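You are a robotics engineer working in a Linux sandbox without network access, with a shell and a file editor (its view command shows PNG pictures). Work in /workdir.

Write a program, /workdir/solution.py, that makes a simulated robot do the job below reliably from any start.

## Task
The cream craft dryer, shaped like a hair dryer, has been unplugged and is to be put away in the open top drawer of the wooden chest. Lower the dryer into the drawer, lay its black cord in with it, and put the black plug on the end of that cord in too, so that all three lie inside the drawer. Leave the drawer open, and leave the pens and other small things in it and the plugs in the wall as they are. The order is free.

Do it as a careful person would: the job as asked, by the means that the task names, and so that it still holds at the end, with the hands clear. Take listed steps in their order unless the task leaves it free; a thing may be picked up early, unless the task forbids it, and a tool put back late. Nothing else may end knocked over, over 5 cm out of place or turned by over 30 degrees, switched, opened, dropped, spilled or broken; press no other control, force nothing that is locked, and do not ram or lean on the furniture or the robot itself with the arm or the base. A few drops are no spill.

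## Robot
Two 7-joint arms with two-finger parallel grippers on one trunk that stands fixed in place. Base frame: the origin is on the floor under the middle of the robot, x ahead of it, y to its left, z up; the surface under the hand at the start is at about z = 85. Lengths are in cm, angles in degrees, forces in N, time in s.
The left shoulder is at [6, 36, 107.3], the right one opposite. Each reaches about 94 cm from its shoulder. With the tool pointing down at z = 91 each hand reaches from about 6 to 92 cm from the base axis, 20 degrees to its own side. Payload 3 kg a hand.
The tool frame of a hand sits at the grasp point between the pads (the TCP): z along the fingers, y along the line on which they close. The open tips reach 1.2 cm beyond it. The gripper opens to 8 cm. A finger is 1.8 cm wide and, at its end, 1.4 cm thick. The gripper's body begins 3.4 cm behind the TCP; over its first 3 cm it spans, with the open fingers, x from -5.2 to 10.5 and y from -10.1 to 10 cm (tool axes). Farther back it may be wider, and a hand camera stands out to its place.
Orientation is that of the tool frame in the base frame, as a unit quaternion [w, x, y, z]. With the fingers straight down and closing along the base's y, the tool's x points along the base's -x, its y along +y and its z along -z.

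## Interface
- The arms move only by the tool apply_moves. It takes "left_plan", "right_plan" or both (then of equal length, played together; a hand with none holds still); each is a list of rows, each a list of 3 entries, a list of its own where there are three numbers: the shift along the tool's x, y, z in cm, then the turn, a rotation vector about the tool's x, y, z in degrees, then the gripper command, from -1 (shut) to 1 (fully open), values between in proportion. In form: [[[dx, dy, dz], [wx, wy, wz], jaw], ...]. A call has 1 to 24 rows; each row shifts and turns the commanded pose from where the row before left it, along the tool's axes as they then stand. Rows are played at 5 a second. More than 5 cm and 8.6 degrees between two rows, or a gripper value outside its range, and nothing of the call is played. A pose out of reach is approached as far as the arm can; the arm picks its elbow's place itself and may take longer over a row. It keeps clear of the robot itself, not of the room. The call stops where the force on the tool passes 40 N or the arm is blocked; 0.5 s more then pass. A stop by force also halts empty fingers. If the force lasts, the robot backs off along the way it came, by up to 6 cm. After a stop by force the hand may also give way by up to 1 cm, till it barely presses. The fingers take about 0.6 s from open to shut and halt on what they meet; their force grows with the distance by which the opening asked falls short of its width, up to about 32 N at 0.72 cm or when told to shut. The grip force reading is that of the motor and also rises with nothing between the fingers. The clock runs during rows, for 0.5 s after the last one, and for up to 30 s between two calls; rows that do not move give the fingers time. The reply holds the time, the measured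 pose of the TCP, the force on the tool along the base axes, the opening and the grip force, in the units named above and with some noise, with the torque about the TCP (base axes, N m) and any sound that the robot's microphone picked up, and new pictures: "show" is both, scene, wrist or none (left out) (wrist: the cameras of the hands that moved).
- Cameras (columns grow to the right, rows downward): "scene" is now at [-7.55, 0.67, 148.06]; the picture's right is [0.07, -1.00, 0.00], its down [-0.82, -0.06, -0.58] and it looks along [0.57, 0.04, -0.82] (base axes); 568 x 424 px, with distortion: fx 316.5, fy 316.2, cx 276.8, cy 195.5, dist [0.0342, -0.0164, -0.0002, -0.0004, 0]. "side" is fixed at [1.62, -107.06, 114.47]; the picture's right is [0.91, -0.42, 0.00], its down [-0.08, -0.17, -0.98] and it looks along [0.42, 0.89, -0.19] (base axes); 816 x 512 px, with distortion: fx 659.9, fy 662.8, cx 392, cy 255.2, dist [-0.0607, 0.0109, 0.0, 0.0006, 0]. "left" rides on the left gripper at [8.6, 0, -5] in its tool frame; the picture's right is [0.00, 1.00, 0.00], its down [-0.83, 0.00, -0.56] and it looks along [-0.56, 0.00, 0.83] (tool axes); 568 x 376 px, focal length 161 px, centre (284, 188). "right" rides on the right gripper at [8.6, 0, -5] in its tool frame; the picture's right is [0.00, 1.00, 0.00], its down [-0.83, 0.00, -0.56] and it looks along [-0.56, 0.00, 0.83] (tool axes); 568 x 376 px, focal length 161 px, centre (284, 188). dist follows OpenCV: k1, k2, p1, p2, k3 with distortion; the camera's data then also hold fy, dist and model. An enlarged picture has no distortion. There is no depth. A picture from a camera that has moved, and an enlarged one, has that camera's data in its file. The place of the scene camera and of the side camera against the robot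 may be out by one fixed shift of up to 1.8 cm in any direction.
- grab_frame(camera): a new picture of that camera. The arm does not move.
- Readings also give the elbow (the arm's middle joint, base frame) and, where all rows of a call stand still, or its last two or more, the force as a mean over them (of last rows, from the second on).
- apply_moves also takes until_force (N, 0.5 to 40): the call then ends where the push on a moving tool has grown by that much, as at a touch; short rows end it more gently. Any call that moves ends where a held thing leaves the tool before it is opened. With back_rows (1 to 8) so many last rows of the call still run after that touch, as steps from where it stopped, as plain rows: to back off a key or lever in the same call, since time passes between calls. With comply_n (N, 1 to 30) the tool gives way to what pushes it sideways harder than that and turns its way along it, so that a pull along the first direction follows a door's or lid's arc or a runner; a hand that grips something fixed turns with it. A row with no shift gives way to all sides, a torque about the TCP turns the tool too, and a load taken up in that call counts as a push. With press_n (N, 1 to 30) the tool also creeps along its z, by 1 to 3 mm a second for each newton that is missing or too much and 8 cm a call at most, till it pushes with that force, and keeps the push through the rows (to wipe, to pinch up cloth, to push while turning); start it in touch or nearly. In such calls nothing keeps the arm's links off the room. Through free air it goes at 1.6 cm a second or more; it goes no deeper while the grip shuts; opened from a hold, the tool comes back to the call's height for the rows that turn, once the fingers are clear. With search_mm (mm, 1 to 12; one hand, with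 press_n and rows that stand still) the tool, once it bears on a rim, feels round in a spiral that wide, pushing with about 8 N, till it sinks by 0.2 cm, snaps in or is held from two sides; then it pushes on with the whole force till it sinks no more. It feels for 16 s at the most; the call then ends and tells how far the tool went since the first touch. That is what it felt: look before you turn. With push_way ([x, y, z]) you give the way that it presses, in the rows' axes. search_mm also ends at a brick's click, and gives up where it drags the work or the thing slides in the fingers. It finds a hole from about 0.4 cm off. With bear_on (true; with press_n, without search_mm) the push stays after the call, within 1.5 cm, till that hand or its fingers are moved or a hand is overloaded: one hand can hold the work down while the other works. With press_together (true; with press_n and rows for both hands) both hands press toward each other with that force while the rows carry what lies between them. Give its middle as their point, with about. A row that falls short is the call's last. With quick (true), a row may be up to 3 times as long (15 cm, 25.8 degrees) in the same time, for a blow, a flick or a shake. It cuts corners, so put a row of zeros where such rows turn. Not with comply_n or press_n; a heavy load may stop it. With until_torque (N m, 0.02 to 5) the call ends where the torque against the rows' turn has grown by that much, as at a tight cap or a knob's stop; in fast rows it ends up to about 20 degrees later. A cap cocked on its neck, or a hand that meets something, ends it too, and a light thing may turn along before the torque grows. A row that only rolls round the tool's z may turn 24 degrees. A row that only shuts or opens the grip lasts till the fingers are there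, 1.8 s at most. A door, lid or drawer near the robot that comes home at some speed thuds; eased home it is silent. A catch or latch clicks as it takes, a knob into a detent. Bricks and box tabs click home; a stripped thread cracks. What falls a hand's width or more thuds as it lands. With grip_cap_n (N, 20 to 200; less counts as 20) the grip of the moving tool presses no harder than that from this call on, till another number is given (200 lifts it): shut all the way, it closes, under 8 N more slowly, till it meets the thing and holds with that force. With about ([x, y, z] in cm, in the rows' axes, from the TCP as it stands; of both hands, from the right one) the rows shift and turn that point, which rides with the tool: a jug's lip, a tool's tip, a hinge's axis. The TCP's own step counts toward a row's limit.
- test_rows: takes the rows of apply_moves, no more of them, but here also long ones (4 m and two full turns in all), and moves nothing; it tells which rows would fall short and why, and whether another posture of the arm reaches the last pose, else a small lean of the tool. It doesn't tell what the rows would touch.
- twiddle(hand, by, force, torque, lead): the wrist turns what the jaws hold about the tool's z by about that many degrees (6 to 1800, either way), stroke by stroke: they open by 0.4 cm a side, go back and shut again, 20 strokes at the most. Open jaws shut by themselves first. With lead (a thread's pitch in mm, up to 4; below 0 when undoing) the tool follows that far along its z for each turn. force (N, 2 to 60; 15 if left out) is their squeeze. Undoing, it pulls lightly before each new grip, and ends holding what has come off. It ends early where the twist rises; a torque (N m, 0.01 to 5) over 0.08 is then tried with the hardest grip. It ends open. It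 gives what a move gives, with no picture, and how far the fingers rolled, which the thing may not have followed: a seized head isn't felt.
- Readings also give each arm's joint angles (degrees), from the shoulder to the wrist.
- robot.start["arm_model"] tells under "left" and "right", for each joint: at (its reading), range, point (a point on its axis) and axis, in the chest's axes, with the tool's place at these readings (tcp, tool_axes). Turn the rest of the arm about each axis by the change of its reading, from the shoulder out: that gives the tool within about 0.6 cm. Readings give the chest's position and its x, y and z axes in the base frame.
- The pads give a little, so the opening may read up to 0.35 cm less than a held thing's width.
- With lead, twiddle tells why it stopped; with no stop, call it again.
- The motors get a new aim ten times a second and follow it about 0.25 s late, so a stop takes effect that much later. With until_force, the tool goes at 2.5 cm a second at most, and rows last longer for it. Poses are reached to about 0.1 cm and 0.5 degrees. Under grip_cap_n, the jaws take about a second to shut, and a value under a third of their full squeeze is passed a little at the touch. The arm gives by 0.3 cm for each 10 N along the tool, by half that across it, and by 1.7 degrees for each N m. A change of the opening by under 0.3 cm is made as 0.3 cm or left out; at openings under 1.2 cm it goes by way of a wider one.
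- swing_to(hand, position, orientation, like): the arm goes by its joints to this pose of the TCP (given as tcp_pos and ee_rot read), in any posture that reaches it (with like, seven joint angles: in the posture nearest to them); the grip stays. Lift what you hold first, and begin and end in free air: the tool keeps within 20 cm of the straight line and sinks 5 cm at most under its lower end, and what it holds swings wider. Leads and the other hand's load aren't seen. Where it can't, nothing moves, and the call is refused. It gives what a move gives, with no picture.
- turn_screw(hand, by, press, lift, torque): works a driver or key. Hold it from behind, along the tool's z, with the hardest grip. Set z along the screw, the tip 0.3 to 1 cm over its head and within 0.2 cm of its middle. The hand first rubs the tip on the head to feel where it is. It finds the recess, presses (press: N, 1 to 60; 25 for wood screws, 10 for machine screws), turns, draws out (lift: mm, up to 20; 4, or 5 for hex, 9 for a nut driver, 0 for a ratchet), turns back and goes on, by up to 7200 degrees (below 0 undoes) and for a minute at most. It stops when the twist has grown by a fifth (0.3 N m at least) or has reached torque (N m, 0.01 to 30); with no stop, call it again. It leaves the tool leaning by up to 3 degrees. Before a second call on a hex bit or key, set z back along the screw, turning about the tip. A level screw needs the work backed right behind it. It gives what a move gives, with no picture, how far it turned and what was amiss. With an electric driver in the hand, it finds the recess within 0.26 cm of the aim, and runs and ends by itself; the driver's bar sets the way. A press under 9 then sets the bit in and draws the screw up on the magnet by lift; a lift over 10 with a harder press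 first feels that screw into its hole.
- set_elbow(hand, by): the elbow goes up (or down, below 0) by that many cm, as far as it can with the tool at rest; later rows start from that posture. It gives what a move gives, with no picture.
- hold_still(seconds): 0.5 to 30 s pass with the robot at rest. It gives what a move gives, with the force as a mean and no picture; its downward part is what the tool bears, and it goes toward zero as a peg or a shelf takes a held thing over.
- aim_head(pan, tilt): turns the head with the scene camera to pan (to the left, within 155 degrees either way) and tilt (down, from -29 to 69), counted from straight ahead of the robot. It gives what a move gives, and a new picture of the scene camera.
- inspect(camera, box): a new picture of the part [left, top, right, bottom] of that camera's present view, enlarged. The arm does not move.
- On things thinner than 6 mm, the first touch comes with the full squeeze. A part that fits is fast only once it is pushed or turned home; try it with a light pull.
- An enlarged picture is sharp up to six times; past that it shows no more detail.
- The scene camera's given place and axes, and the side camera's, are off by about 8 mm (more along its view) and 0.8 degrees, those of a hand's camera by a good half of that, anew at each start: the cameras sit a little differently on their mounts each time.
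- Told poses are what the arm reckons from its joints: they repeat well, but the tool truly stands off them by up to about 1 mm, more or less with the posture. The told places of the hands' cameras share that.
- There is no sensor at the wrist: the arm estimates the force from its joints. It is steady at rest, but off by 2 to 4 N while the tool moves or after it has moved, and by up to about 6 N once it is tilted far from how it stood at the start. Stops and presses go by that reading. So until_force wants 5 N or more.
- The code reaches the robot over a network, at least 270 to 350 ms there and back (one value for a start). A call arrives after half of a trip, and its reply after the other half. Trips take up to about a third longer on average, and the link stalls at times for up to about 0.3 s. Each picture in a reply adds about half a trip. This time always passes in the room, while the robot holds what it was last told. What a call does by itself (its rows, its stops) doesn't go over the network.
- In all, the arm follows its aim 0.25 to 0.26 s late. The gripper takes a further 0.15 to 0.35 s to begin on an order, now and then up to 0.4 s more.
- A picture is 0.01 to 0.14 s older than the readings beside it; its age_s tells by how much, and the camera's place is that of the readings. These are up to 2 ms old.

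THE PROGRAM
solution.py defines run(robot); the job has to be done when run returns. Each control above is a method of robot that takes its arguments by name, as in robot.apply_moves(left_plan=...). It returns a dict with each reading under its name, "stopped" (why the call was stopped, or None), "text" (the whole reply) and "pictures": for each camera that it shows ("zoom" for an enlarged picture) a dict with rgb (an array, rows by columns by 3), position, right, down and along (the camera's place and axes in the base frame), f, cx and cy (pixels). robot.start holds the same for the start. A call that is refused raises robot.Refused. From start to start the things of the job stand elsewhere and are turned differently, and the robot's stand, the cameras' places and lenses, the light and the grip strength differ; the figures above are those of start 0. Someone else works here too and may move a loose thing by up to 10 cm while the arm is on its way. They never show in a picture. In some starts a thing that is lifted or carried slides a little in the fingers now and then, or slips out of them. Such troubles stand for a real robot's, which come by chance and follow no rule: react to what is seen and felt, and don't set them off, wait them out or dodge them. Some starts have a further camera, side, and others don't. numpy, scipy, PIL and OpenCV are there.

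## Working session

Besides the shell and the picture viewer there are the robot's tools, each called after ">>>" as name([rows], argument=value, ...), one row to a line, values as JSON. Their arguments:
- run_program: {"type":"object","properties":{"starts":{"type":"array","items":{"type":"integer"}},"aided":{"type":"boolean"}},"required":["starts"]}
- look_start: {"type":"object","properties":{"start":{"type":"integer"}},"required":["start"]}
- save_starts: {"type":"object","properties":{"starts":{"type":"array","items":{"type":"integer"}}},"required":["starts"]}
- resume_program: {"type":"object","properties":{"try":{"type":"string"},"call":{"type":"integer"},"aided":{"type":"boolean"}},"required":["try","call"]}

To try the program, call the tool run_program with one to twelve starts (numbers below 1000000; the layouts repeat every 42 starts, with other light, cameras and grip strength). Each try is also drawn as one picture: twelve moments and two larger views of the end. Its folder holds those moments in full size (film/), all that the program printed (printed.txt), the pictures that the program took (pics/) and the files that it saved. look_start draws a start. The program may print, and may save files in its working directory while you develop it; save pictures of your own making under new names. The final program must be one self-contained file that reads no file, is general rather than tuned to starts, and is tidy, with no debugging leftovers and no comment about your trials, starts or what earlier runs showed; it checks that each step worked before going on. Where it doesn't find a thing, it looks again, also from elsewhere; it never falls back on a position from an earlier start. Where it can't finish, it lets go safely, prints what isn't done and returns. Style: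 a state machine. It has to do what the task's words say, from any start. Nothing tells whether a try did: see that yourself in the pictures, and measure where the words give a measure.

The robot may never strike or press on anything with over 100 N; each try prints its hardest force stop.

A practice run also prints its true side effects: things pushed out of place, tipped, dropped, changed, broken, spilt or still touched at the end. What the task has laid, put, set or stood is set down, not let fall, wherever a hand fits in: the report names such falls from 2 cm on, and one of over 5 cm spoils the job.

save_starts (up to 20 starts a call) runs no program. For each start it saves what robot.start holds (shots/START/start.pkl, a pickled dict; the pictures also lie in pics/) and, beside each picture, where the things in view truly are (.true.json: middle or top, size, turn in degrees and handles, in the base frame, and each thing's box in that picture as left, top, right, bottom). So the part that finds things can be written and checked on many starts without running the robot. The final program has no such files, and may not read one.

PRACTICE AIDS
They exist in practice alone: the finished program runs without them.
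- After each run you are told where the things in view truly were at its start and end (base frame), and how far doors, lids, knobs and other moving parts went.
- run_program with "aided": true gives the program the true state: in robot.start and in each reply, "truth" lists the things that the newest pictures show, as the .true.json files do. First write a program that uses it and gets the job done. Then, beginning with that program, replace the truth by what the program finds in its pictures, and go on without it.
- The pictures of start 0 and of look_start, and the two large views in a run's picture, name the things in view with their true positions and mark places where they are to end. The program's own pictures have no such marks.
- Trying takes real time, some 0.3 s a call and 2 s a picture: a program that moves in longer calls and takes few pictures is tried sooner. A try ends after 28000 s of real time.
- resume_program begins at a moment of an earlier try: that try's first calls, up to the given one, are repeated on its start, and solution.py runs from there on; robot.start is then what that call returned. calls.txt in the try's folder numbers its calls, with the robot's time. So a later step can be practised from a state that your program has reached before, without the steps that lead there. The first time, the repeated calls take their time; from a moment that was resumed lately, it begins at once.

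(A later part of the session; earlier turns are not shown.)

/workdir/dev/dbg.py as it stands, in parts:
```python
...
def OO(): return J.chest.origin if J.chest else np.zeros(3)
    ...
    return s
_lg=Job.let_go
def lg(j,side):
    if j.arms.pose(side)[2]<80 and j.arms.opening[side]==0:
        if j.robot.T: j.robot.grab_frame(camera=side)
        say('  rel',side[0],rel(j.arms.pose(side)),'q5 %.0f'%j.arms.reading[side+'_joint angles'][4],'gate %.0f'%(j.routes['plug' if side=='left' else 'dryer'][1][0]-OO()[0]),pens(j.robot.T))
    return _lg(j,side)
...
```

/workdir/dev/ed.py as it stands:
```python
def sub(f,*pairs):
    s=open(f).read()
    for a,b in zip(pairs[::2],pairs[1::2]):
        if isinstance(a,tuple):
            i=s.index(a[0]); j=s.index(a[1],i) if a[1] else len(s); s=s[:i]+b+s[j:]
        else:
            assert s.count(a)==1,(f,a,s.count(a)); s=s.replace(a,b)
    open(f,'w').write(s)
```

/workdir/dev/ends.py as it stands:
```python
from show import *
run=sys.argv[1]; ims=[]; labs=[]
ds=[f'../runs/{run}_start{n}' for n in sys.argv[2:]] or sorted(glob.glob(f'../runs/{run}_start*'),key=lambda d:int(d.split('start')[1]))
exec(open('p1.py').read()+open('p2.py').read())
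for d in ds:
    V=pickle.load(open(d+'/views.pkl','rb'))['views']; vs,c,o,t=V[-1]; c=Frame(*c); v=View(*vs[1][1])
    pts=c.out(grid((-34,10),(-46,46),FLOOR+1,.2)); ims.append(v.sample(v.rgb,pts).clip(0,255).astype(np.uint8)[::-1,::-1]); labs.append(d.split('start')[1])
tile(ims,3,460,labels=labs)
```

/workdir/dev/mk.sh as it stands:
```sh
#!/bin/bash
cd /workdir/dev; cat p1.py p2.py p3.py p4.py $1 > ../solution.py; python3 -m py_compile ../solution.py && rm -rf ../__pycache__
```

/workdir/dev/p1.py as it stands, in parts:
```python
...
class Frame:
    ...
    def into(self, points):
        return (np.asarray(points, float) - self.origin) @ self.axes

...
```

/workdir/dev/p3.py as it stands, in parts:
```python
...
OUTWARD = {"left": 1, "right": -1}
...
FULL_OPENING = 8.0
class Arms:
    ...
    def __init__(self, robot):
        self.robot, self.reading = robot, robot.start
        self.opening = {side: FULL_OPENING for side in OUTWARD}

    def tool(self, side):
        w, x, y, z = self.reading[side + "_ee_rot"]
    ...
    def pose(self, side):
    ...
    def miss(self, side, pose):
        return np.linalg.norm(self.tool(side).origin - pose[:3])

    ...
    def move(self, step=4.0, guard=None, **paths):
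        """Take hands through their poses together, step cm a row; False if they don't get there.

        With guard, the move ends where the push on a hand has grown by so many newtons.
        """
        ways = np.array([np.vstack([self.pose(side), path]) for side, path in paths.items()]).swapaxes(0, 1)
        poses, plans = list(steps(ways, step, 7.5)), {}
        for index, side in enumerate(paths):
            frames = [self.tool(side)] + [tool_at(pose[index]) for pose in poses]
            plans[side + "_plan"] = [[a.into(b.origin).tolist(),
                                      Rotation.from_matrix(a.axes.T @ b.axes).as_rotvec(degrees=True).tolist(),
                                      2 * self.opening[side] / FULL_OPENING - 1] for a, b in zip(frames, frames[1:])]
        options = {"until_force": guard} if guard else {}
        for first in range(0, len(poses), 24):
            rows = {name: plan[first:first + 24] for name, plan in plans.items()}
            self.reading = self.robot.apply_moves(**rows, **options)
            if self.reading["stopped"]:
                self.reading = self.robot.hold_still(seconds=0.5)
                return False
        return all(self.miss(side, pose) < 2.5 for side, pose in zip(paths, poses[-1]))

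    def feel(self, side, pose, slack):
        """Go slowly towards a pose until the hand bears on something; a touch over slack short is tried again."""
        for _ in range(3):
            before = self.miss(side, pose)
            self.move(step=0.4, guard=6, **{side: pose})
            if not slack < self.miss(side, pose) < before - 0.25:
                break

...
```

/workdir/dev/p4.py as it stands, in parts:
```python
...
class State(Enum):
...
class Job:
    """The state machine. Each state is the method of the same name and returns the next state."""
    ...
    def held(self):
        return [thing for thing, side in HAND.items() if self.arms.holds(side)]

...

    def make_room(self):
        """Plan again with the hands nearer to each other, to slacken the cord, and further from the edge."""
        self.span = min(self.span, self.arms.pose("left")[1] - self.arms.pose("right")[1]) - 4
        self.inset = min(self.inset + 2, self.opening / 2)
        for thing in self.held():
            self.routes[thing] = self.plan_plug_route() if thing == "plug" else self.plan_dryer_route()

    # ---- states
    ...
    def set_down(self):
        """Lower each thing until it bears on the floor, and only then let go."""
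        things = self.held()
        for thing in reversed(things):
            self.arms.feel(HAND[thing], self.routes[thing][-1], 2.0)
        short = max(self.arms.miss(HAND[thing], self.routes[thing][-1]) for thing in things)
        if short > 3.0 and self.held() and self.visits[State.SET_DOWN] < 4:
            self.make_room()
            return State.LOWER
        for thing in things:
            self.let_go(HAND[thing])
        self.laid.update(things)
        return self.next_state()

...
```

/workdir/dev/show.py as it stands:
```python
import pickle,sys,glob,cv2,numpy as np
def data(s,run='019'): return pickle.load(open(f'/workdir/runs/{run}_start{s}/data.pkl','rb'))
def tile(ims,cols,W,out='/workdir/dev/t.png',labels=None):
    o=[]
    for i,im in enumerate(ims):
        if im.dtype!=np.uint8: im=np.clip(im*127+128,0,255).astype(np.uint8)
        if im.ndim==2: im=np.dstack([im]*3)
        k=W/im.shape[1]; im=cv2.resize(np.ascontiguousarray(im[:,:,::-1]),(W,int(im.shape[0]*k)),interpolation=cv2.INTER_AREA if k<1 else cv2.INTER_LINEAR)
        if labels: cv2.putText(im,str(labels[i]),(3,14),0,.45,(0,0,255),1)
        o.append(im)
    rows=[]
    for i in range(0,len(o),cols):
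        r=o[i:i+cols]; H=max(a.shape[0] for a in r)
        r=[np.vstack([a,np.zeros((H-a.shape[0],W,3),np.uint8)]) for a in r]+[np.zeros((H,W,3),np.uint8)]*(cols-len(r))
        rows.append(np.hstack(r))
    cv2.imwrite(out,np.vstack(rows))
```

>>> resume_program(try="026_start10", call=35, aided=true)

```text
start 10: the program ran to its end; ended at 109 s after 13 calls; force stops 1, the hardest at 43 N; side effects: dryer is still touched; dryer plug is still touched; picture: runs/027_start10/film.png
truly, at the start (base frame, cm): craft dryer middle [82.5, -10.1, 90.9], turned 0.0 degrees; top craft chest drawer inside top [54.2, 15.0, 63.6], turned -90.0 degrees; craft dryer cord middle [61.5, 2.6, 82.0]; craft dryer plug middle [62.1, 28.8, 86.6], turned -113.0 degrees; top craft chest drawer middle [47.5, 15.0, 68.1], slid to 30.0 (shut 0.0, open 39.3); rubber stamp middle [70.0, 55.0, 88.9], turned 0.0 degrees; desk lamp middle [85.9, 45.0, 107.8], turned -90.0 degrees; marker pen middle [55.4, 9.4, 64.5], turned -88.0 degrees; art brush middle [66.3, 23.5, 64.0], turned -89.0 degrees
truly, at the end (base frame, cm): craft dryer middle [54.5, -8.3, 67.3], turned 0.0 degrees; top craft chest drawer inside top [54.2, 15.0, 63.6], turned -90.0 degrees; craft dryer cord middle [42.4, 7.3, 65.6]; craft dryer plug middle [54.0, 39.3, 65.5], turned -105.0 degrees; dryer switch middle [50.8, -11.0, 68.0], slid to 0.0 (shut 0.0, open 1.4); pencil middle [45.5, 36.2, 63.9], turned -121.0 degrees; eraser middle [56.9, -12.1, 64.1], turned -91.0 degrees; pencil middle [44.4, -2.8, 63.9], turned -99.0 degrees; highlighter middle [66.1, -0.3, 64.4], turned -95.0 degrees; marker pen middle [55.4, 9.4, 64.5], turned -88.0 degrees; eraser middle [65.8, 47.0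, 64.1], turned -61.0 degrees; top craft chest drawer middle [47.5, 15.0, 68.1], slid to 29.99 (shut 0.0, open 39.3); art brush middle [66.3, 23.5, 64.0], turned -89.0 degrees; light box power button middle [68.8, -19.5, 87.2], slid to -0.0 (shut 0.0, open 0.2); rubber stamp middle [70.0, 55.0, 88.9], turned 0.0 degrees; light box middle [82.8, -3.0, 86.1], turned -90.0 degrees
truly, parts that move: top craft chest drawer slides from 0 (shut) to 393 (open) mm: 300 at the start, 299.9 to 300 on the way, 299.9 at the end; light box power button slides from 0 (shut) to 2 (open) mm: -0 at the start, -0 to -0 on the way, -0 at the end; dryer switch slides from 0 (shut) to 14 (open) mm: 0 at the start, 0 to 0 on the way, 0 at the end
```

```bash
cd /workdir; ls runs | tail -2; cat runs/027*/log.txt | cut -c1-700; ls runs/027*/pics
```

```text
026_start9
027_start10
start None [53.8, 38.98, 69.72] [-0.2, -2.2, -0.2] [0.24, -0.08, 0.03] 3.6 [-2.5, 37.8, -0.2, 136.8, 5.3, 1.4, -22.9] R [54.39, -3.21, 67.94] [-0.9, 0.2, -1.0]
[{'name': 'craft dryer cord', 'centre': [42.1, 7.4, 65.8], 'corners': [[50.6, 39.8, 66.9], [46.0, 40.6, 66.3], [43.6, -20.0, 63.9], [50.7, -21.6, 63.9]], 'top_z': 70.1}, {'name': 'craft dryer plug', 'centre': [53.7, 39.1, 67.5], 'size': [3.6, 4.0, 4.3], 'yaw': -103.0, 'tilt': 32, 'foot_top_z': [64.6, 70.4]}]
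0 None [53.83, 39.0, 69.26] [-0.3, -1.3, -1.6] [0.13, -0.08, 0.01] 3.6 [-2.5, 38.6, -0.1, 136.4, 5.3, 0.9, -22.9] R [54.39, -3.22, 67.93] [-0.9, 0.3, -0.9]
1 None [53.83, 38.99, 68.75] [1.4, -0.9, 0.2] [0.16, 0.12, 0.1] 3.6 [-2.6, 39.5, 0.0, 136.0, 5.3, 0.5, -22.9] R [54.39, -3.22, 67.93] [-1.1, 0.3, -0.9]
2 None [53.9, 38.99, 68.31] [0.1, 0.3, 0.6] [0.06, 0.1, 0.13] 3.6 [-2.5, 40.3, -0.1, 135.3, 5.3, 0.5, -22.8] R [54.38, -3.22, 67.93] [-1.1, -0.2, -0.8]
3 None [53.92, 39.0, 67.82] [1.4, 0.9, 3.5] [-0.05, 0.27, 0.06] 3.58 [-2.5, 41.2, -0.1, 134.8, 5.2, 0.2, -22.8] R [54.38, -3.22, 67.93] [-1.1, -0.2, -0.8]
4 None [54.04, 39.01, 67.64] [-0.7, -0.5, 10.9] [-0.09, 0.24, 0.04] 3.58 [-2.8, 41.6, 0.1, 134.5, 5.2, 0.2, -22.9] R [54.37, -3.23, 67.94] [-1.1, -0.2, -0.7]
5 None [54.13, 39.01, 67.63] [-5.2, -0.4, 22.1] [-0.15, 0.13, -0.01] 3.58 [-3.1, 41.7, 0.3, 134.2, 5.1, 0.1, -23.0] R [54.36, -3.23, 67.96] [-1.0, -0.2, -1.0]
6 None [54.24, 39.04, 67.57] [-5.9, 0.5, 31.1] [-0.28, 0.17, 0.0] 3.58 [-3.3, 41.9, 0.4, 134.1, 5.1, -0.1, -23.0] R [54.35, -3.24, 67.97] [-1.0, -0.3, -0.9]
7 stopped in row 2 (left hand): the force on the tool passed its limit at 43 N (the readings are from after the stop); the commanded pose is now the measured one [54.43, 39.07, 67.5] [-1.7, -0.9, 5.9] [0.01, -0.01, 0.02] 3.58 [-3.2, 42.1, 0.4, 133.8, 5.0, 0.0, -22.9] R [54.39, -3.23, 67.93] [-0.7, -1.0, -0.5]
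8 None [54.46, 39.07, 67.49] [-4.0, -1.2, 11.8] [0.01, -0.04, 0.01] 3.58 [-3.4, 42.2, 0.5, 133.7, 5.0, 0.0, -23.0] R [54.37, -3.23, 67.95] [-1.0, -0.7, -0.5]
[{'name': 'craft dryer cord', 'centre': [42.4, 7.3, 65.6], 'corners': [[51.0, 40.1, 65.3], [46.8, 41.1, 65.6], [43.6, -20.2, 63.9], [50.7, -21.6, 63.9]], 'top_z': 69.4}, {'name': 'craft dryer plug', 'centre': [54.0, 39.3, 65.5], 'size': [3.6, 4.0, 4.3], 'yaw': -105.0, 'tilt': 24, 'foot_top_z': [62.7, 68.3]}]
049_left.json
049_left.png
051_right.json
051_right.png
052_scene.json
052_scene.png
064_left.json
064_left.png
```

```bash
cd /workdir/dev; python3 ends.py 026 0 1 2 3 4 5 6 8 9 11 12
```

```text
(no output)
```

View /workdir/dev/t.png

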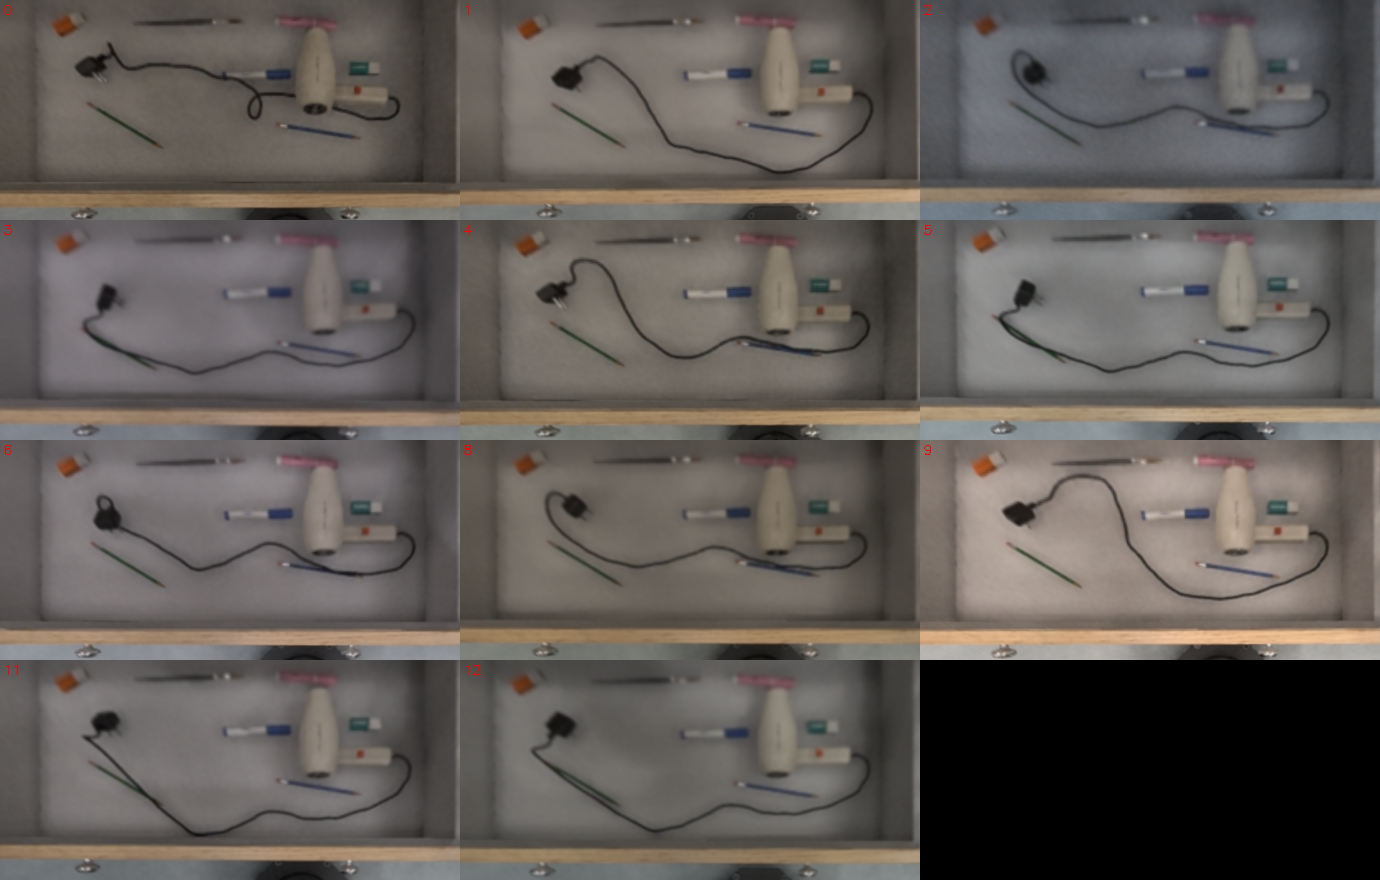

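```bash
cd /workdir/dev; cat > /tmp/e.py <<'EOF'
import sys; sys.path.insert(0,'/workdir/dev')
from ed import sub
sub('p3.py','''        self.opening = {side: FULL_OPENING for side in OUTWARD}
''','''        self.opening = {side: FULL_OPENING for side in OUTWARD}
        self.blocked = False
''','''            if self.reading["stopped"]:
''','''            self.blocked = "blocked" in (self.reading["stopped"] or "")
            if self.reading["stopped"]:
''','''            if not slack < self.miss(side, pose) < before - 0.25:''','''            if self.blocked or not slack < self.miss(side, pose) < before - 0.25:''')
sub('p4.py',
('    def make_room(self):','        for thing in self.held():\n            self.routes'),'''    def make_room(self):
        """Plan again: further from the edge after a blocked arm, else with a slacker cord."""
        if self.arms.blocked:
            self.inset = min(self.inset + 3, self.opening / 2)
        else:
            self.span = min(self.span, self.arms.pose("left")[1] - self.arms.pose("right")[1]) - 3
''',
('        short = max(','        for thing in things:\n            self.let_go'),'''            if self.arms.blocked:
                self.make_room()
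                return State.LOWER
''')
sub('dbg.py',"'q5 %.0f'%j.arms.reading[side+'_joint angles'][4],","clear(j,side),",
"_lg=Job.let_go",'''def clear(j,side):
    m=j.robot.start['arm_model'][side]; q=j.arms.reading[side+'_joint angles']; R=np.eye(3); t=np.zeros(3); P=[]; A=[]
    for p,a,at,v in zip(m['point'],m['axis'],m['at'],q):
        p=np.array(p); P.append(R@p+t+[0,0,107.31]); A.append(R@a); r=Rotation.from_rotvec(np.array(a)*np.radians(v-at)).as_matrix(); t=R@(p-r@p)+t; R=R@r
    return 'q56 %.0f %.0f W %s bx %.0f'%(q[4],q[5],j.chest.into(P[5]).round().astype(int).tolist(),j.chest.into(P[5]-8*A[5])[0])
_lg=Job.let_go''',
"'gate %.0f'%(j.routes['plug' if side=='left' else 'dryer'][1][0]-OO()[0]),","")
EOF
python3 /tmp/e.py && ./mk.sh dbg.py; sed -n '/def set_down/,/def check/p' p4.py
```

```text
    def set_down(self):
        """Lower each thing until it bears on the floor, and only then let go."""
        things = self.held()
        for thing in reversed(things):
            self.arms.feel(HAND[thing], self.routes[thing][-1], 2.0)
            if self.arms.blocked:
                self.make_room()
                return State.LOWER
        for thing in things:
            self.let_go(HAND[thing])
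        self.laid.update(things)
        return self.next_state()

    def check(self):
```

>>> run_program(starts=[10,14,15,17,18,20,21,22,23,24,25,26], aided=true)

```text
start 10: the program ran to its end; ended at 133 s after 61 calls; force stops 0; side effects: none; picture: runs/028_start10/film.png
truly, at the start (base frame, cm): craft dryer middle [82.5, -10.1, 90.9], turned 0.0 degrees; top craft chest drawer inside top [54.2, 15.0, 63.6], turned -90.0 degrees; craft dryer cord middle [61.5, 2.6, 82.0]; craft dryer plug middle [62.1, 28.8, 86.6], turned -113.0 degrees; top craft chest drawer middle [47.5, 15.0, 68.1], slid to 30.0 (shut 0.0, open 39.3); rubber stamp middle [70.0, 55.0, 88.9], turned 0.0 degrees; desk lamp middle [85.9, 45.0, 107.8], turned -90.0 degrees; marker pen middle [55.4, 9.4, 64.5], turned -88.0 degrees; art brush middle [66.3, 23.5, 64.0], turned -89.0 degrees
truly, at the end (base frame, cm): craft dryer middle [54.3, -8.3, 67.2], turned 1.0 degrees; top craft chest drawer inside top [54.2, 15.0, 63.6], turned -90.0 degrees; craft dryer cord middle [44.0, 9.5, 65.1]; craft dryer plug middle [55.9, 38.6, 65.6], turned -122.0 degrees; rubber stamp middle [70.0, 55.0, 88.9], turned 0.0 degrees
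truly, parts that move: top craft chest drawer slides from 0 (shut) to 393 (open) mm: 300 at the start, 300 to 300 on the way, 300 at the end; light box power button slides from 0 (shut) to 2 (open) mm: -0 at the start, -0 to -0 on the way, -0 at the end; dryer switch slides from 0 (shut) to 14 (open) mm: 0 at the start, 0 to 0 on the way, 0 at the end; desk lamp switch slides from 0 (shut) to 2 (open) mm: -0 at the start, -0 to -0 on the way, -0 at the end
Done: the dryer, its cord and its plug lie inside the drawer.

start 14: the program ran to its end; ended at 171 s after 80 calls; force stops 0; side effects: none; picture: runs/028_start14/film.png
truly, at the start (base frame, cm): craft dryer middle [77.5, -15.1, 90.9], turned 0.0 degrees; top craft chest drawer inside top [49.2, 10.0, 63.6], turned -90.0 degrees; craft dryer cord middle [57.3, -3.1, 83.5]; craft dryer plug middle [58.3, 14.9, 87.0], turned 169.0 degrees; light box power button middle [63.8, -24.5, 87.2], slid to -0.0 (shut 0.0, open 0.2); dryer switch middle [73.8, -17.8, 91.5], slid to 0.0 (shut 0.0, open 1.4); rubber stamp middle [65.0, 50.0, 88.9], turned 0.0 degrees; light box middle [77.8, -8.0, 86.1], turned -90.0 degrees; desk lamp middle [80.9, 40.0, 107.8], turned -90.0 degrees; desk lamp switch middle [88.1, 35.3, 87.2], slid to -0.0 (shut 0.0, open 0.2)
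truly, at the end (base frame, cm): craft dryer middle [49.3, -12.4, 67.2], turned 0.0 degrees; top craft chest drawer inside top [49.2, 10.0, 63.6], turned -90.0 degrees; craft dryer cord middle [38.6, 5.7, 64.6]; craft dryer plug middle [48.8, 33.3, 65.7], turned -153.0 degrees; rubber stamp middle [65.0, 50.0, 88.9], turned 0.0 degrees
truly, parts that move: light box power button slides from 0 (shut) to 2 (open) mm: -0 at the start, -0 to -0 on the way, -0 at the end; dryer switch slides from 0 (shut) to 14 (open) mm: 0 at the start, 0 to 0 on the way, -0 at the end; desk lamp switch slides from 0 (shut) to 2 (open) mm: -0 at the start, -0 to -0 on the way, -0 at the end; top craft chest drawer slides from 0 (shut) to 393 (open) mm: 300 at the start, 300 to 300 on the way, 300 at the end
Done: the dryer, its cord and its plug lie inside the drawer.

start 15: the program ran to its end; ended at 129 s after 57 calls; force stops 0; side effects: none; picture: runs/028_start15/film.png
truly, at the start (base frame, cm): craft dryer middle [77.5, -10.1, 90.9], turned 0.0 degrees; top craft chest drawer inside top [49.2, 15.0, 63.6], turned -90.0 degrees; craft dryer cord middle [61.9, 3.8, 86.8]; craft dryer plug middle [75.7, 29.9, 87.1], turned -114.0 degrees; rubber stamp middle [65.0, 55.0, 88.9], turned 0.0 degrees; dryer switch middle [73.8, -12.8, 91.5], slid to 0.0 (shut 0.0, open 1.4); desk lamp middle [80.9, 45.0, 107.8], turned -90.0 degrees; light box middle [77.8, -3.0, 86.1], turned -90.0 degrees; eraser middle [60.8, 47.0, 64.1], turned -61.0 degrees; pencil middle [40.5, 36.2, 63.9], turned -121.0 degrees; art brush middle [61.3, 23.5, 64.0], turned -89.0 degrees
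truly, at the end (base frame, cm): craft dryer middle [49.3, -8.1, 67.2], turned 1.0 degrees; top craft chest drawer inside top [49.2, 15.0, 63.6], turned -90.0 degrees; craft dryer cord middle [36.8, 8.6, 64.6]; craft dryer plug middle [49.1, 38.7, 65.7], turned -106.0 degrees; rubber stamp middle [65.0, 55.0, 88.9], turned 0.0 degrees
truly, parts that move: dryer switch slides from 0 (shut) to 14 (open) mm: 0 at the start, 0 to 0 on the way, 0 at the end; top craft chest drawer slides from 0 (shut) to 393 (open) mm: 300 at the start, 300 to 300 on the way, 300 at the end; desk lamp switch slides from 0 (shut) to 2 (open) mm: -0 at the start, -0 to -0 on the way, -0 at the end; light box power button slides from 0 (shut) to 2 (open) mm: -0 at the start, -0 to -0 on the way, -0 at the end; middle craft chest drawer slides from 0 (shut) to 393 (open) mm: 0 at the start, 0 to 0 on the way, 0 at the end
Done: the dryer, its cord and its plug lie inside the drawer.

start 17: the program ran to its end; ended at 131 s after 57 calls; force stops 0; side effects: none; picture: runs/028_start17/film.png
truly, at the start (base frame, cm): craft dryer middle [77.5, -10.1, 90.9], turned 0.0 degrees; top craft chest drawer inside top [49.2, 15.0, 63.6], turned -90.0 degrees; craft dryer cord middle [60.5, 9.1, 86.2]; craft dryer plug middle [57.7, 34.9, 86.9], turned 141.0 degrees; dryer switch middle [73.8, -12.8, 91.5], slid to 0.0 (shut 0.0, open 1.4); light box power button middle [63.8, -19.5, 87.2], slid to -0.0 (shut 0.0, open 0.2); rubber stamp middle [65.0, 55.0, 88.9], turned 0.0 degrees; light box middle [77.8, -3.0, 86.1], turned -90.0 degrees; desk lamp middle [80.9, 45.0, 107.8], turned -90.0 degrees; desk lamp switch middle [88.1, 40.3, 87.2], slid to -0.0 (shut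 0.0, open 0.2); desk fan vanes middle [81.1, -54.0, 111.5], turned to 0.0 degrees (shut 0.0, open 180.0); top craft chest drawer middle [42.5, 15.0, 68.1], slid to 30.0 (shut 0.0, open 39.3); pencil middle [40.5, 36.2, 63.9], turned -121.0 degrees; light box plug middle [103.8, -19.0, 100.0], turned -90.0 degrees; art brush middle [61.3, 23.5, 64.0], turned -89.0 degrees; eraser middle [60.8, 47.0, 64.1], turned -61.0 degrees
truly, at the end (base frame, cm): craft dryer middle [49.5, -7.6, 67.2], turned 1.0 degrees; top craft chest drawer inside top [49.2, 15.0, 63.6], turned -90.0 degrees; craft dryer cord middle [43.1, 13.0, 64.4]; craft dryer plug middle [48.9, 38.0, 65.5], turned 113.0 degrees; rubber stamp middle [65.0, 55.0, 88.9], turned 0.0 degrees
truly, parts that move: dryer switch slides from 0 (shut) to 14 (open) mm: 0 at the start, 0 to 0 on the way, 0 at the end; light box power button slides from 0 (shut) to 2 (open) mm: -0 at the start, -0 to -0 on the way, -0 at the end; desk lamp switch slides from 0 (shut) to 2 (open) mm: -0 at the start, -0 to -0 on the way, -0 at the end; desk fan vanes turns from 0 (shut) to 180 (open) degrees: 0 at the start, 0 to 0 on the way, 0 at the end; top craft chest drawer slides from 0 (shut) to 393 (open) mm: 300 at the start, 300 to 300 on the way, 300 at the end; middle craft chest drawer slides from 0 (shut) to 393 (open) mm: 0 at the start, 0 to 0 on the way, 0 at the end
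Done: the dryer, its cord and its plug lie inside the drawer.

start 18: the program ran to its end; ended at 263 s after 110 calls; force stops 0; side effects: craft dryer was let fall 3 cm into its place; picture: runs/028_start18/film.png
truly, at the start (base frame, cm): craft dryer middle [77.5, -10.1, 90.9], turned 0.0 degrees; top craft chest drawer inside top [49.2, 15.0, 63.6], turned -90.0 degrees; craft dryer cord middle [61.1, -1.7, 86.6]; craft dryer plug middle [72.1, 29.9, 87.1], turned 2.0 degrees; light box power button middle [63.8, -19.5, 87.2], slid to -0.0 (shut 0.0, open 0.2); dryer switch middle [73.8, -12.8, 91.5], slid to 0.0 (shut 0.0, open 1.4); rubber stamp middle [65.0, 55.0, 88.9], turned 0.0 degrees; desk lamp middle [80.9, 45.0, 107.8], turned -90.0 degrees; light box middle [77.8, -3.0, 86.1], turned -90.0 degrees; desk lamp switch middle [88.1, 40.3, 87.2], slid to -0.0 (shut 0.0, open 0.2); eraser middle [51.9, -12.1, 64.1], turned -91.0 degrees; desk fan vanes middle [81.1, -54.0, 111.5], turned to 0.0 degrees (shut 0.0, open 180.0); desk fan speed dial middle [78.3, -54.0, 89.7], turned to 0.0 degrees (shut 0.0, open 120.0)
truly, at the end (base frame, cm): craft dryer middle [68.5, -7.7, 90.9], turned 2.0 degrees; top craft chest drawer inside top [49.2, 15.0, 63.6], turned -90.0 degrees; craft dryer cord middle [53.5, -1.5, 78.9]; craft dryer plug middle [60.3, 29.3, 86.8], turned -9.0 degrees; rubber stamp middle [65.0, 55.0, 88.9], turned 0.0 degrees
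truly, parts that move: light box power button slides from 0 (shut) to 2 (open) mm: -0 at the start, -0 to -0 on the way, -0 at the end; dryer switch slides from 0 (shut) to 14 (open) mm: 0 at the start, 0 to 0 on the way, 0 at the end; desk lamp switch slides from 0 (shut) to 2 (open) mm: -0 at the start, -0 to -0 on the way, -0 at the end; desk fan vanes turns from 0 (shut) to 180 (open) degrees: 0 at the start, 0 to 0 on the way, 0 at the end; desk fan speed dial turns from 0 (shut) to 120 (open) degrees: 0 at the start, 0 to 0 on the way, 0 at the end; top craft chest drawer slides from 0 (shut) to 393 (open) mm: 300 at the start, 300 to 300 on the way, 300 at the end
Not done. Not seen inside the drawer: cord, dryer, plug

start 20: the program ran to its end; ended at 146 s after 64 calls; force stops 0; side effects: none; picture: runs/028_start20/film.png
truly, at the start (base frame, cm): craft dryer middle [77.5, -15.1, 90.9], turned 0.0 degrees; top craft chest drawer inside top [49.2, 10.0, 63.6], turned -90.0 degrees; craft dryer cord middle [66.3, 2.5, 87.0]; craft dryer plug middle [74.4, 26.6, 87.0], turned -169.0 degrees; dryer switch middle [73.8, -17.8, 91.5], slid to 0.0 (shut 0.0, open 1.4); light box power button middle [63.8, -24.5, 87.2], slid to -0.0 (shut 0.0, open 0.2); light box middle [77.8, -8.0, 86.1], turned -90.0 degrees; rubber stamp middle [65.0, 50.0, 88.9], turned 0.0 degrees; desk fan vanes middle [81.1, -59.0, 111.5], turned to 0.0 degrees (shut 0.0, open 180.0); light box plug middle [103.8, -24.0, 100.0], turned -90.0 degrees; light box cord middle [100.0, -19.0, 87.8]; top craft chest drawer middle [42.5, 10.0, 68.1], slid to 30.0 (shut 0.0, open 39.3); desk fan speed dial middle [78.3, -59.0, 89.7], turned to 0.0 degrees (shut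 0.0, open 120.0); desk lamp middle [80.9, 40.0, 107.8], turned -90.0 degrees; desk fan middle [85.3, -59.0, 104.9], turned -90.0 degrees
truly, at the end (base frame, cm): craft dryer middle [49.4, -12.9, 67.2], turned 1.0 degrees; top craft chest drawer inside top [49.2, 10.0, 63.6], turned -90.0 degrees; craft dryer cord middle [40.5, 4.8, 64.4]; craft dryer plug middle [50.9, 34.7, 65.5], turned -122.0 degrees; rubber stamp middle [65.0, 50.0, 88.9], turned 0.0 degrees
truly, parts that move: dryer switch slides from 0 (shut) to 14 (open) mm: 0 at the start, 0 to 0 on the way, 0 at the end; light box power button slides from 0 (shut) to 2 (open) mm: -0 at the start, -0 to -0 on the way, -0 at the end; desk fan vanes turns from 0 (shut) to 180 (open) degrees: 0 at the start, 0 to 0 on the way, 0 at the end; top craft chest drawer slides from 0 (shut) to 393 (open) mm: 300 at the start, 300 to 300 on the way, 300 at the end; desk fan speed dial turns from 0 (shut) to 120 (open) degrees: 0 at the start, 0 to 0 on the way, 0 at the end; desk lamp switch slides from 0 (shut) to 2 (open) mm: -0 at the start, -0 to -0 on the way, -0 at the end; middle craft chest drawer slides from 0 (shut) to 393 (open) mm: 0 at the start, 0 to 0 on the way, 0 at the end
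Done: the dryer, its cord and its plug lie inside the drawer.

start 21: the program ran to its end; ended at 151 s after 64 calls; force stops 0; side effects: none; picture: runs/028_start21/film.png
truly, at the start (base frame, cm): craft dryer middle [77.5, -15.1, 90.9], turned 0.0 degrees; top craft chest drawer inside top [49.2, 10.0, 63.6], turned -90.0 degrees; craft dryer cord middle [60.5, -7.2, 87.1]; craft dryer plug middle [74.8, 24.0, 87.1], turned -26.0 degrees; light box power button middle [63.8, -24.5, 87.2], slid to -0.0 (shut 0.0, open 0.2); dryer switch middle [73.8, -17.8, 91.5], slid to 0.0 (shut 0.0, open 1.4); light box middle [77.8, -8.0, 86.1], turned -90.0 degrees; rubber stamp middle [65.0, 50.0, 88.9], turned 0.0 degrees; desk lamp middle [80.9, 40.0, 107.8], turned -90.0 degrees; desk fan vanes middle [81.1, -59.0, 111.5], turned to 0.0 degrees (shut 0.0, open 180.0); desk fan speed dial middle [78.3, -59.0, 89.7], turned to 0.0 degrees (shut 0.0, open 120.0)
truly, at the end (base frame, cm): craft dryer middle [49.4, -12.3, 67.2], turned 1.0 degrees; top craft chest drawer inside top [49.2, 10.0, 63.6], turned -90.0 degrees; craft dryer cord middle [40.1, 0.9, 64.7]; craft dryer plug middle [51.4, 35.5, 65.6], turned 19.0 degrees; rubber stamp middle [65.0, 50.0, 88.9], turned 0.0 degrees
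truly, parts that move: light box power button slides from 0 (shut) to 2 (open) mm: -0 at the start, -0 to -0 on the way, -0 at the end; dryer switch slides from 0 (shut) to 14 (open) mm: 0 at the start, 0 to 0 on the way, 0 at the end; desk fan vanes turns from 0 (shut) to 180 (open) degrees: 0 at the start, 0 to 0 on the way, 0 at the end; desk fan speed dial turns from 0 (shut) to 120 (open) degrees: 0 at the start, 0 to 0 on the way, 0 at the end; top craft chest drawer slides from 0 (shut) to 393 (open) mm: 300 at the start, 300 to 300 on the way, 300 at the end; desk lamp switch slides from 0 (shut) to 2 (open) mm: -0 at the start, -0 to -0 on the way, -0 at the end; middle craft chest drawer slides from 0 (shut) to 393 (open) mm: 0 at the start, 0 to 0 on the way, 0 at the end
Done: the dryer, its cord and its plug lie inside the drawer.

start 22: the program ran to its end; ended at 135 s after 59 calls; force stops 0; side effects: none; picture: runs/028_start22/film.png
truly, at the start (base frame, cm): craft dryer middle [77.5, -10.1, 90.9], turned 0.0 degrees; top craft chest drawer inside top [49.2, 15.0, 63.6], turned -90.0 degrees; craft dryer cord middle [57.1, -3.9, 82.7]; craft dryer plug middle [56.7, 14.2, 86.9], turned -171.0 degrees; dryer switch middle [73.8, -12.8, 91.5], slid to 0.0 (shut 0.0, open 1.4); light box power button middle [63.8, -19.5, 87.2], slid to -0.0 (shut 0.0, open 0.2); light box middle [77.8, -3.0, 86.1], turned -90.0 degrees; rubber stamp middle [65.0, 55.0, 88.9], turned 0.0 degrees; desk lamp middle [80.9, 45.0, 107.8], turned -90.0 degrees; light box plug middle [103.8, -19.0, 100.0], turned -90.0 degrees; light box cord middle [100.0, -14.0, 87.8]; desk lamp switch middle [88.1, 40.3, 87.2], slid to -0.0 (shut 0.0,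 open 0.2)
truly, at the end (base frame, cm): craft dryer middle [49.3, -7.7, 67.2], turned -1.0 degrees; top craft chest drawer inside top [49.2, 15.0, 63.6], turned -90.0 degrees; craft dryer cord middle [40.5, 8.6, 65.8]; craft dryer plug middle [49.8, 37.6, 65.6], turned -119.0 degrees; rubber stamp middle [65.0, 55.0, 88.9], turned 0.0 degrees
truly, parts that move: dryer switch slides from 0 (shut) to 14 (open) mm: 0 at the start, 0 to 0 on the way, 0 at the end; light box power button slides from 0 (shut) to 2 (open) mm: -0 at the start, -0 to -0 on the way, -0 at the end; desk lamp switch slides from 0 (shut) to 2 (open) mm: -0 at the start, -0 to -0 on the way, -0 at the end; top craft chest drawer slides from 0 (shut) to 393 (open) mm: 300 at the start, 300 to 300 on the way, 300 at the end; middle craft chest drawer slides from 0 (shut) to 393 (open) mm: 0 at the start, 0 to 0 on the way, 0 at the end
Done: the dryer, its cord and its plug lie inside the drawer.

start 23: the program ran to its end; ended at 131 s after 57 calls; force stops 0; side effects: none; picture: runs/028_start23/film.png
truly, at the start (base frame, cm): craft dryer middle [77.5, -15.1, 90.9], turned 0.0 degrees; top craft chest drawer inside top [49.2, 10.0, 63.6], turned -90.0 degrees; craft dryer cord middle [59.5, -5.2, 86.1]; craft dryer plug middle [67.8, 26.6, 87.1], turned -11.0 degrees; dryer switch middle [73.8, -17.8, 91.5], slid to 0.0 (shut 0.0, open 1.4); light box power button middle [63.8, -24.5, 87.2], slid to -0.0 (shut 0.0, open 0.2); light box middle [77.8, -8.0, 86.1], turned -90.0 degrees; rubber stamp middle [65.0, 50.0, 88.9], turned 0.0 degrees; desk lamp middle [80.9, 40.0, 107.8], turned -90.0 degrees; desk lamp switch middle [88.1, 35.3, 87.2], slid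 to -0.0 (shut 0.0, open 0.2); light box plug middle [103.8, -24.0, 100.0], turned -90.0 degrees; light box cord middle [100.0, -19.0, 87.8]; desk fan vanes middle [81.1, -59.0, 111.5], turned to 0.0 degrees (shut 0.0, open 180.0); art brush middle [61.3, 18.5, 64.0], turned -89.0 degrees; eraser middle [51.9, -17.1, 64.1], turned -91.0 degrees; eraser middle [60.8, 42.0, 64.1], turned -61.0 degrees
truly, at the end (base frame, cm): craft dryer middle [49.6, -12.7, 67.2], turned 1.0 degrees; top craft chest drawer inside top [49.2, 10.0, 63.6], turned -90.0 degrees; craft dryer cord middle [41.7, 2.8, 66.1]; craft dryer plug middle [52.1, 36.8, 65.3], turned -1.0 degrees; rubber stamp middle [65.0, 50.0, 88.9], turned 0.0 degrees
truly, parts that move: dryer switch slides from 0 (shut) to 14 (open) mm: 0 at the start, 0 to 0 on the way, 0 at the end; light box power button slides from 0 (shut) to 2 (open) mm: -0 at the start, -0 to -0 on the way, -0 at the end; desk lamp switch slides from 0 (shut) to 2 (open) mm: -0 at the start, -0 to -0 on the way, -0 at the end; desk fan vanes turns from 0 (shut) to 180 (open) degrees: 0 at the start, 0 to 0 on the way, 0 at the end; top craft chest drawer slides from 0 (shut) to 393 (open) mm: 300 at the start, 300 to 300 on the way, 300 at the end
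Done: the dryer, its cord and its plug lie inside the drawer.

start 24: the program ran to its end; ended at 154 s after 65 calls; force stops 0; side effects: none; picture: runs/028_start24/film.png
truly, at the start (base frame, cm): craft dryer middle [82.5, -15.1, 90.9], turned 0.0 degrees; top craft chest drawer inside top [54.2, 10.0, 63.6], turned -90.0 degrees; craft dryer cord middle [72.1, 1.2, 87.0]; craft dryer plug middle [84.3, 18.1, 87.0], turned 169.0 degrees; light box power button middle [68.8, -24.5, 87.2], slid to -0.0 (shut 0.0, open 0.2); dryer switch middle [78.8, -17.8, 91.5], slid to 0.0 (shut 0.0, open 1.4); light box middle [82.8, -8.0, 86.1], turned -90.0 degrees; top craft chest drawer middle [47.5, 10.0, 68.1], slid to 30.0 (shut 0.0, open 39.3); rubber stamp middle [70.0, 50.0, 88.9], turned 0.0 degrees
truly, at the end (base frame, cm): craft dryer middle [54.2, -12.4, 67.2], turned 0.0 degrees; top craft chest drawer inside top [54.2, 10.0, 63.6], turned -90.0 degrees; craft dryer cord middle [42.6, 5.4, 64.3]; craft dryer plug middle [54.8, 33.1, 65.6], turned -133.0 degrees
truly, parts that move: light box power button slides from 0 (shut) to 2 (open) mm: -0 at the start, -0 to -0 on the way, -0 at the end; dryer switch slides from 0 (shut) to 14 (open) mm: 0 at the start, 0 to 0 on the way, 0 at the end; top craft chest drawer slides from 0 (shut) to 393 (open) mm: 300 at the start, 300 to 300 on the way, 300 at the end; desk lamp switch slides from 0 (shut) to 2 (open) mm: -0 at the start, -0 to -0 on the way, -0 at the end; middle craft chest drawer slides from 0 (shut) to 393 (open) mm: 0 at the start, 0 to 0 on the way, 0 at the end
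Done: the dryer, its cord and its plug lie inside the drawer.

start 25: the program ran to its end; ended at 177 s after 78 calls; force stops 0; side effects: none; picture: runs/028_start25/film.png
truly, at the start (base frame, cm): craft dryer middle [77.5, -10.1, 90.9], turned 0.0 degrees; top craft chest drawer inside top [49.2, 15.0, 63.6], turned -90.0 degrees; craft dryer cord middle [63.8, 4.9, 86.9]; craft dryer plug middle [72.6, 27.1, 87.0], turned -169.0 degrees; dryer switch middle [73.8, -12.8, 91.5], slid to 0.0 (shut 0.0, open 1.4); light box power button middle [63.8, -19.5, 87.2], slid to -0.0 (shut 0.0, open 0.2); light box middle [77.8, -3.0, 86.1], turned -90.0 degrees; light box plug middle [103.8, -19.0, 100.0], turned -90.0 degrees; light box cord middle [100.0, -14.0, 87.8]; eraser middle [51.9, -12.1, 64.1], turned -91.0 degrees; desk fan vanes middle [81.1, -54.0, 111.5], turned to 0.0 degrees (shut 0.0, open 180.0); highlighter middle [61.1, -0.3, 64.4], turned -95.0 degrees; rubber stamp middle [65.0, 55.0, 88.9], turned 0.0 degrees; desk fan speed dial middle [78.3, -54.0, 89.7], turned to 0.0 degrees (shut 0.0, open 120.0)
truly, at the end (base frame, cm): craft dryer middle [49.3, -8.3, 67.2], turned 1.0 degrees; top craft chest drawer inside top [49.2, 15.0, 63.6], turned -90.0 degrees; craft dryer cord middle [39.0, 8.2, 64.2]; craft dryer plug middle [50.0, 37.9, 65.5], turned -126.0 degrees; rubber stamp middle [65.0, 55.0, 88.9], turned 0.0 degrees
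truly, parts that move: dryer switch slides from 0 (shut) to 14 (open) mm: 0 at the start, 0 to 0 on the way, 0 at the end; light box power button slides from 0 (shut) to 2 (open) mm: -0 at the start, -0 to -0 on the way, -0 at the end; desk fan vanes turns from 0 (shut) to 180 (open) degrees: 0 at the start, 0 to 0 on the way, 0 at the end; desk fan speed dial turns from 0 (shut) to 120 (open) degrees: 0 at the start, 0 to 0 on the way, 0 at the end; top craft chest drawer slides from 0 (shut) to 393 (open) mm: 300 at the start, 300 to 300 on the way, 300 at the end; desk lamp switch slides from 0 (shut) to 2 (open) mm: -0 at the start, -0 to -0 on the way, -0 at the end; middle craft chest drawer slides from 0 (shut) to 393 (open) mm: 0 at the start, 0 to 0 on the way, 0 at the end
Done: the dryer, its cord and its plug lie inside the drawer.

start 26: the program ran to its end; ended at 147 s after 63 calls; force stops 0; side effects: none; picture: runs/028_start26/film.png
truly, at the start (base frame, cm): craft dryer middle [77.5, -15.1, 90.9], turned 0.0 degrees; top craft chest drawer inside top [49.2, 10.0, 63.6], turned -90.0 degrees; craft dryer cord middle [73.2, 4.2, 87.1]; craft dryer plug middle [83.5, 25.8, 86.9], turned 158.0 degrees; rubber stamp middle [65.0, 50.0, 88.9], turned 0.0 degrees; desk lamp middle [80.9, 40.0, 107.8], turned -90.0 degrees; desk lamp switch middle [88.1, 35.3, 87.2], slid to -0.0 (shut 0.0, open 0.2); desk fan vanes middle [81.1, -59.0, 111.5], turned to 0.0 degrees (shut 0.0, open 180.0); desk fan speed dial middle [78.3, -59.0, 89.7], turned to 0.0 degrees (shut 0.0, open 120.0); top craft chest drawer middle [42.5, 10.0, 68.1], slid to 30.0 (shut 0.0, open 39.3)
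truly, at the end (base frame, cm): craft dryer middle [49.7, -12.4, 67.1], turned 1.0 degrees; top craft chest drawer inside top [49.2, 10.0, 63.6], turned -90.0 degrees; craft dryer cord middle [43.6, 6.4, 64.4]; craft dryer plug middle [50.5, 34.6, 65.5], turned -137.0 degrees; rubber stamp middle [65.0, 50.0, 88.9], turned 0.0 degrees
truly, parts that move: desk lamp switch slides from 0 (shut) to 2 (open) mm: -0 at the start, -0 to -0 on the way, -0 at the end; desk fan vanes turns from 0 (shut) to 180 (open) degrees: 0 at the start, 0 to 0 on the way, 0 at the end; desk fan speed dial turns from 0 (shut) to 120 (open) degrees: 0 at the start, 0 to 0 on the way, 0 at the end; top craft chest drawer slides from 0 (shut) to 393 (open) mm: 300 at the start, 300 to 300 on the way, 300 at the end; light box power button slides from 0 (shut) to 2 (open) mm: -0 at the start, -0 to -0 on the way, -0 at the end; dryer switch slides from 0 (shut) to 14 (open) mm: 0 at the start, 0 to 0 on the way, -0 at the end
Done: the dryer, its cord and its plug lie inside the drawer.
```

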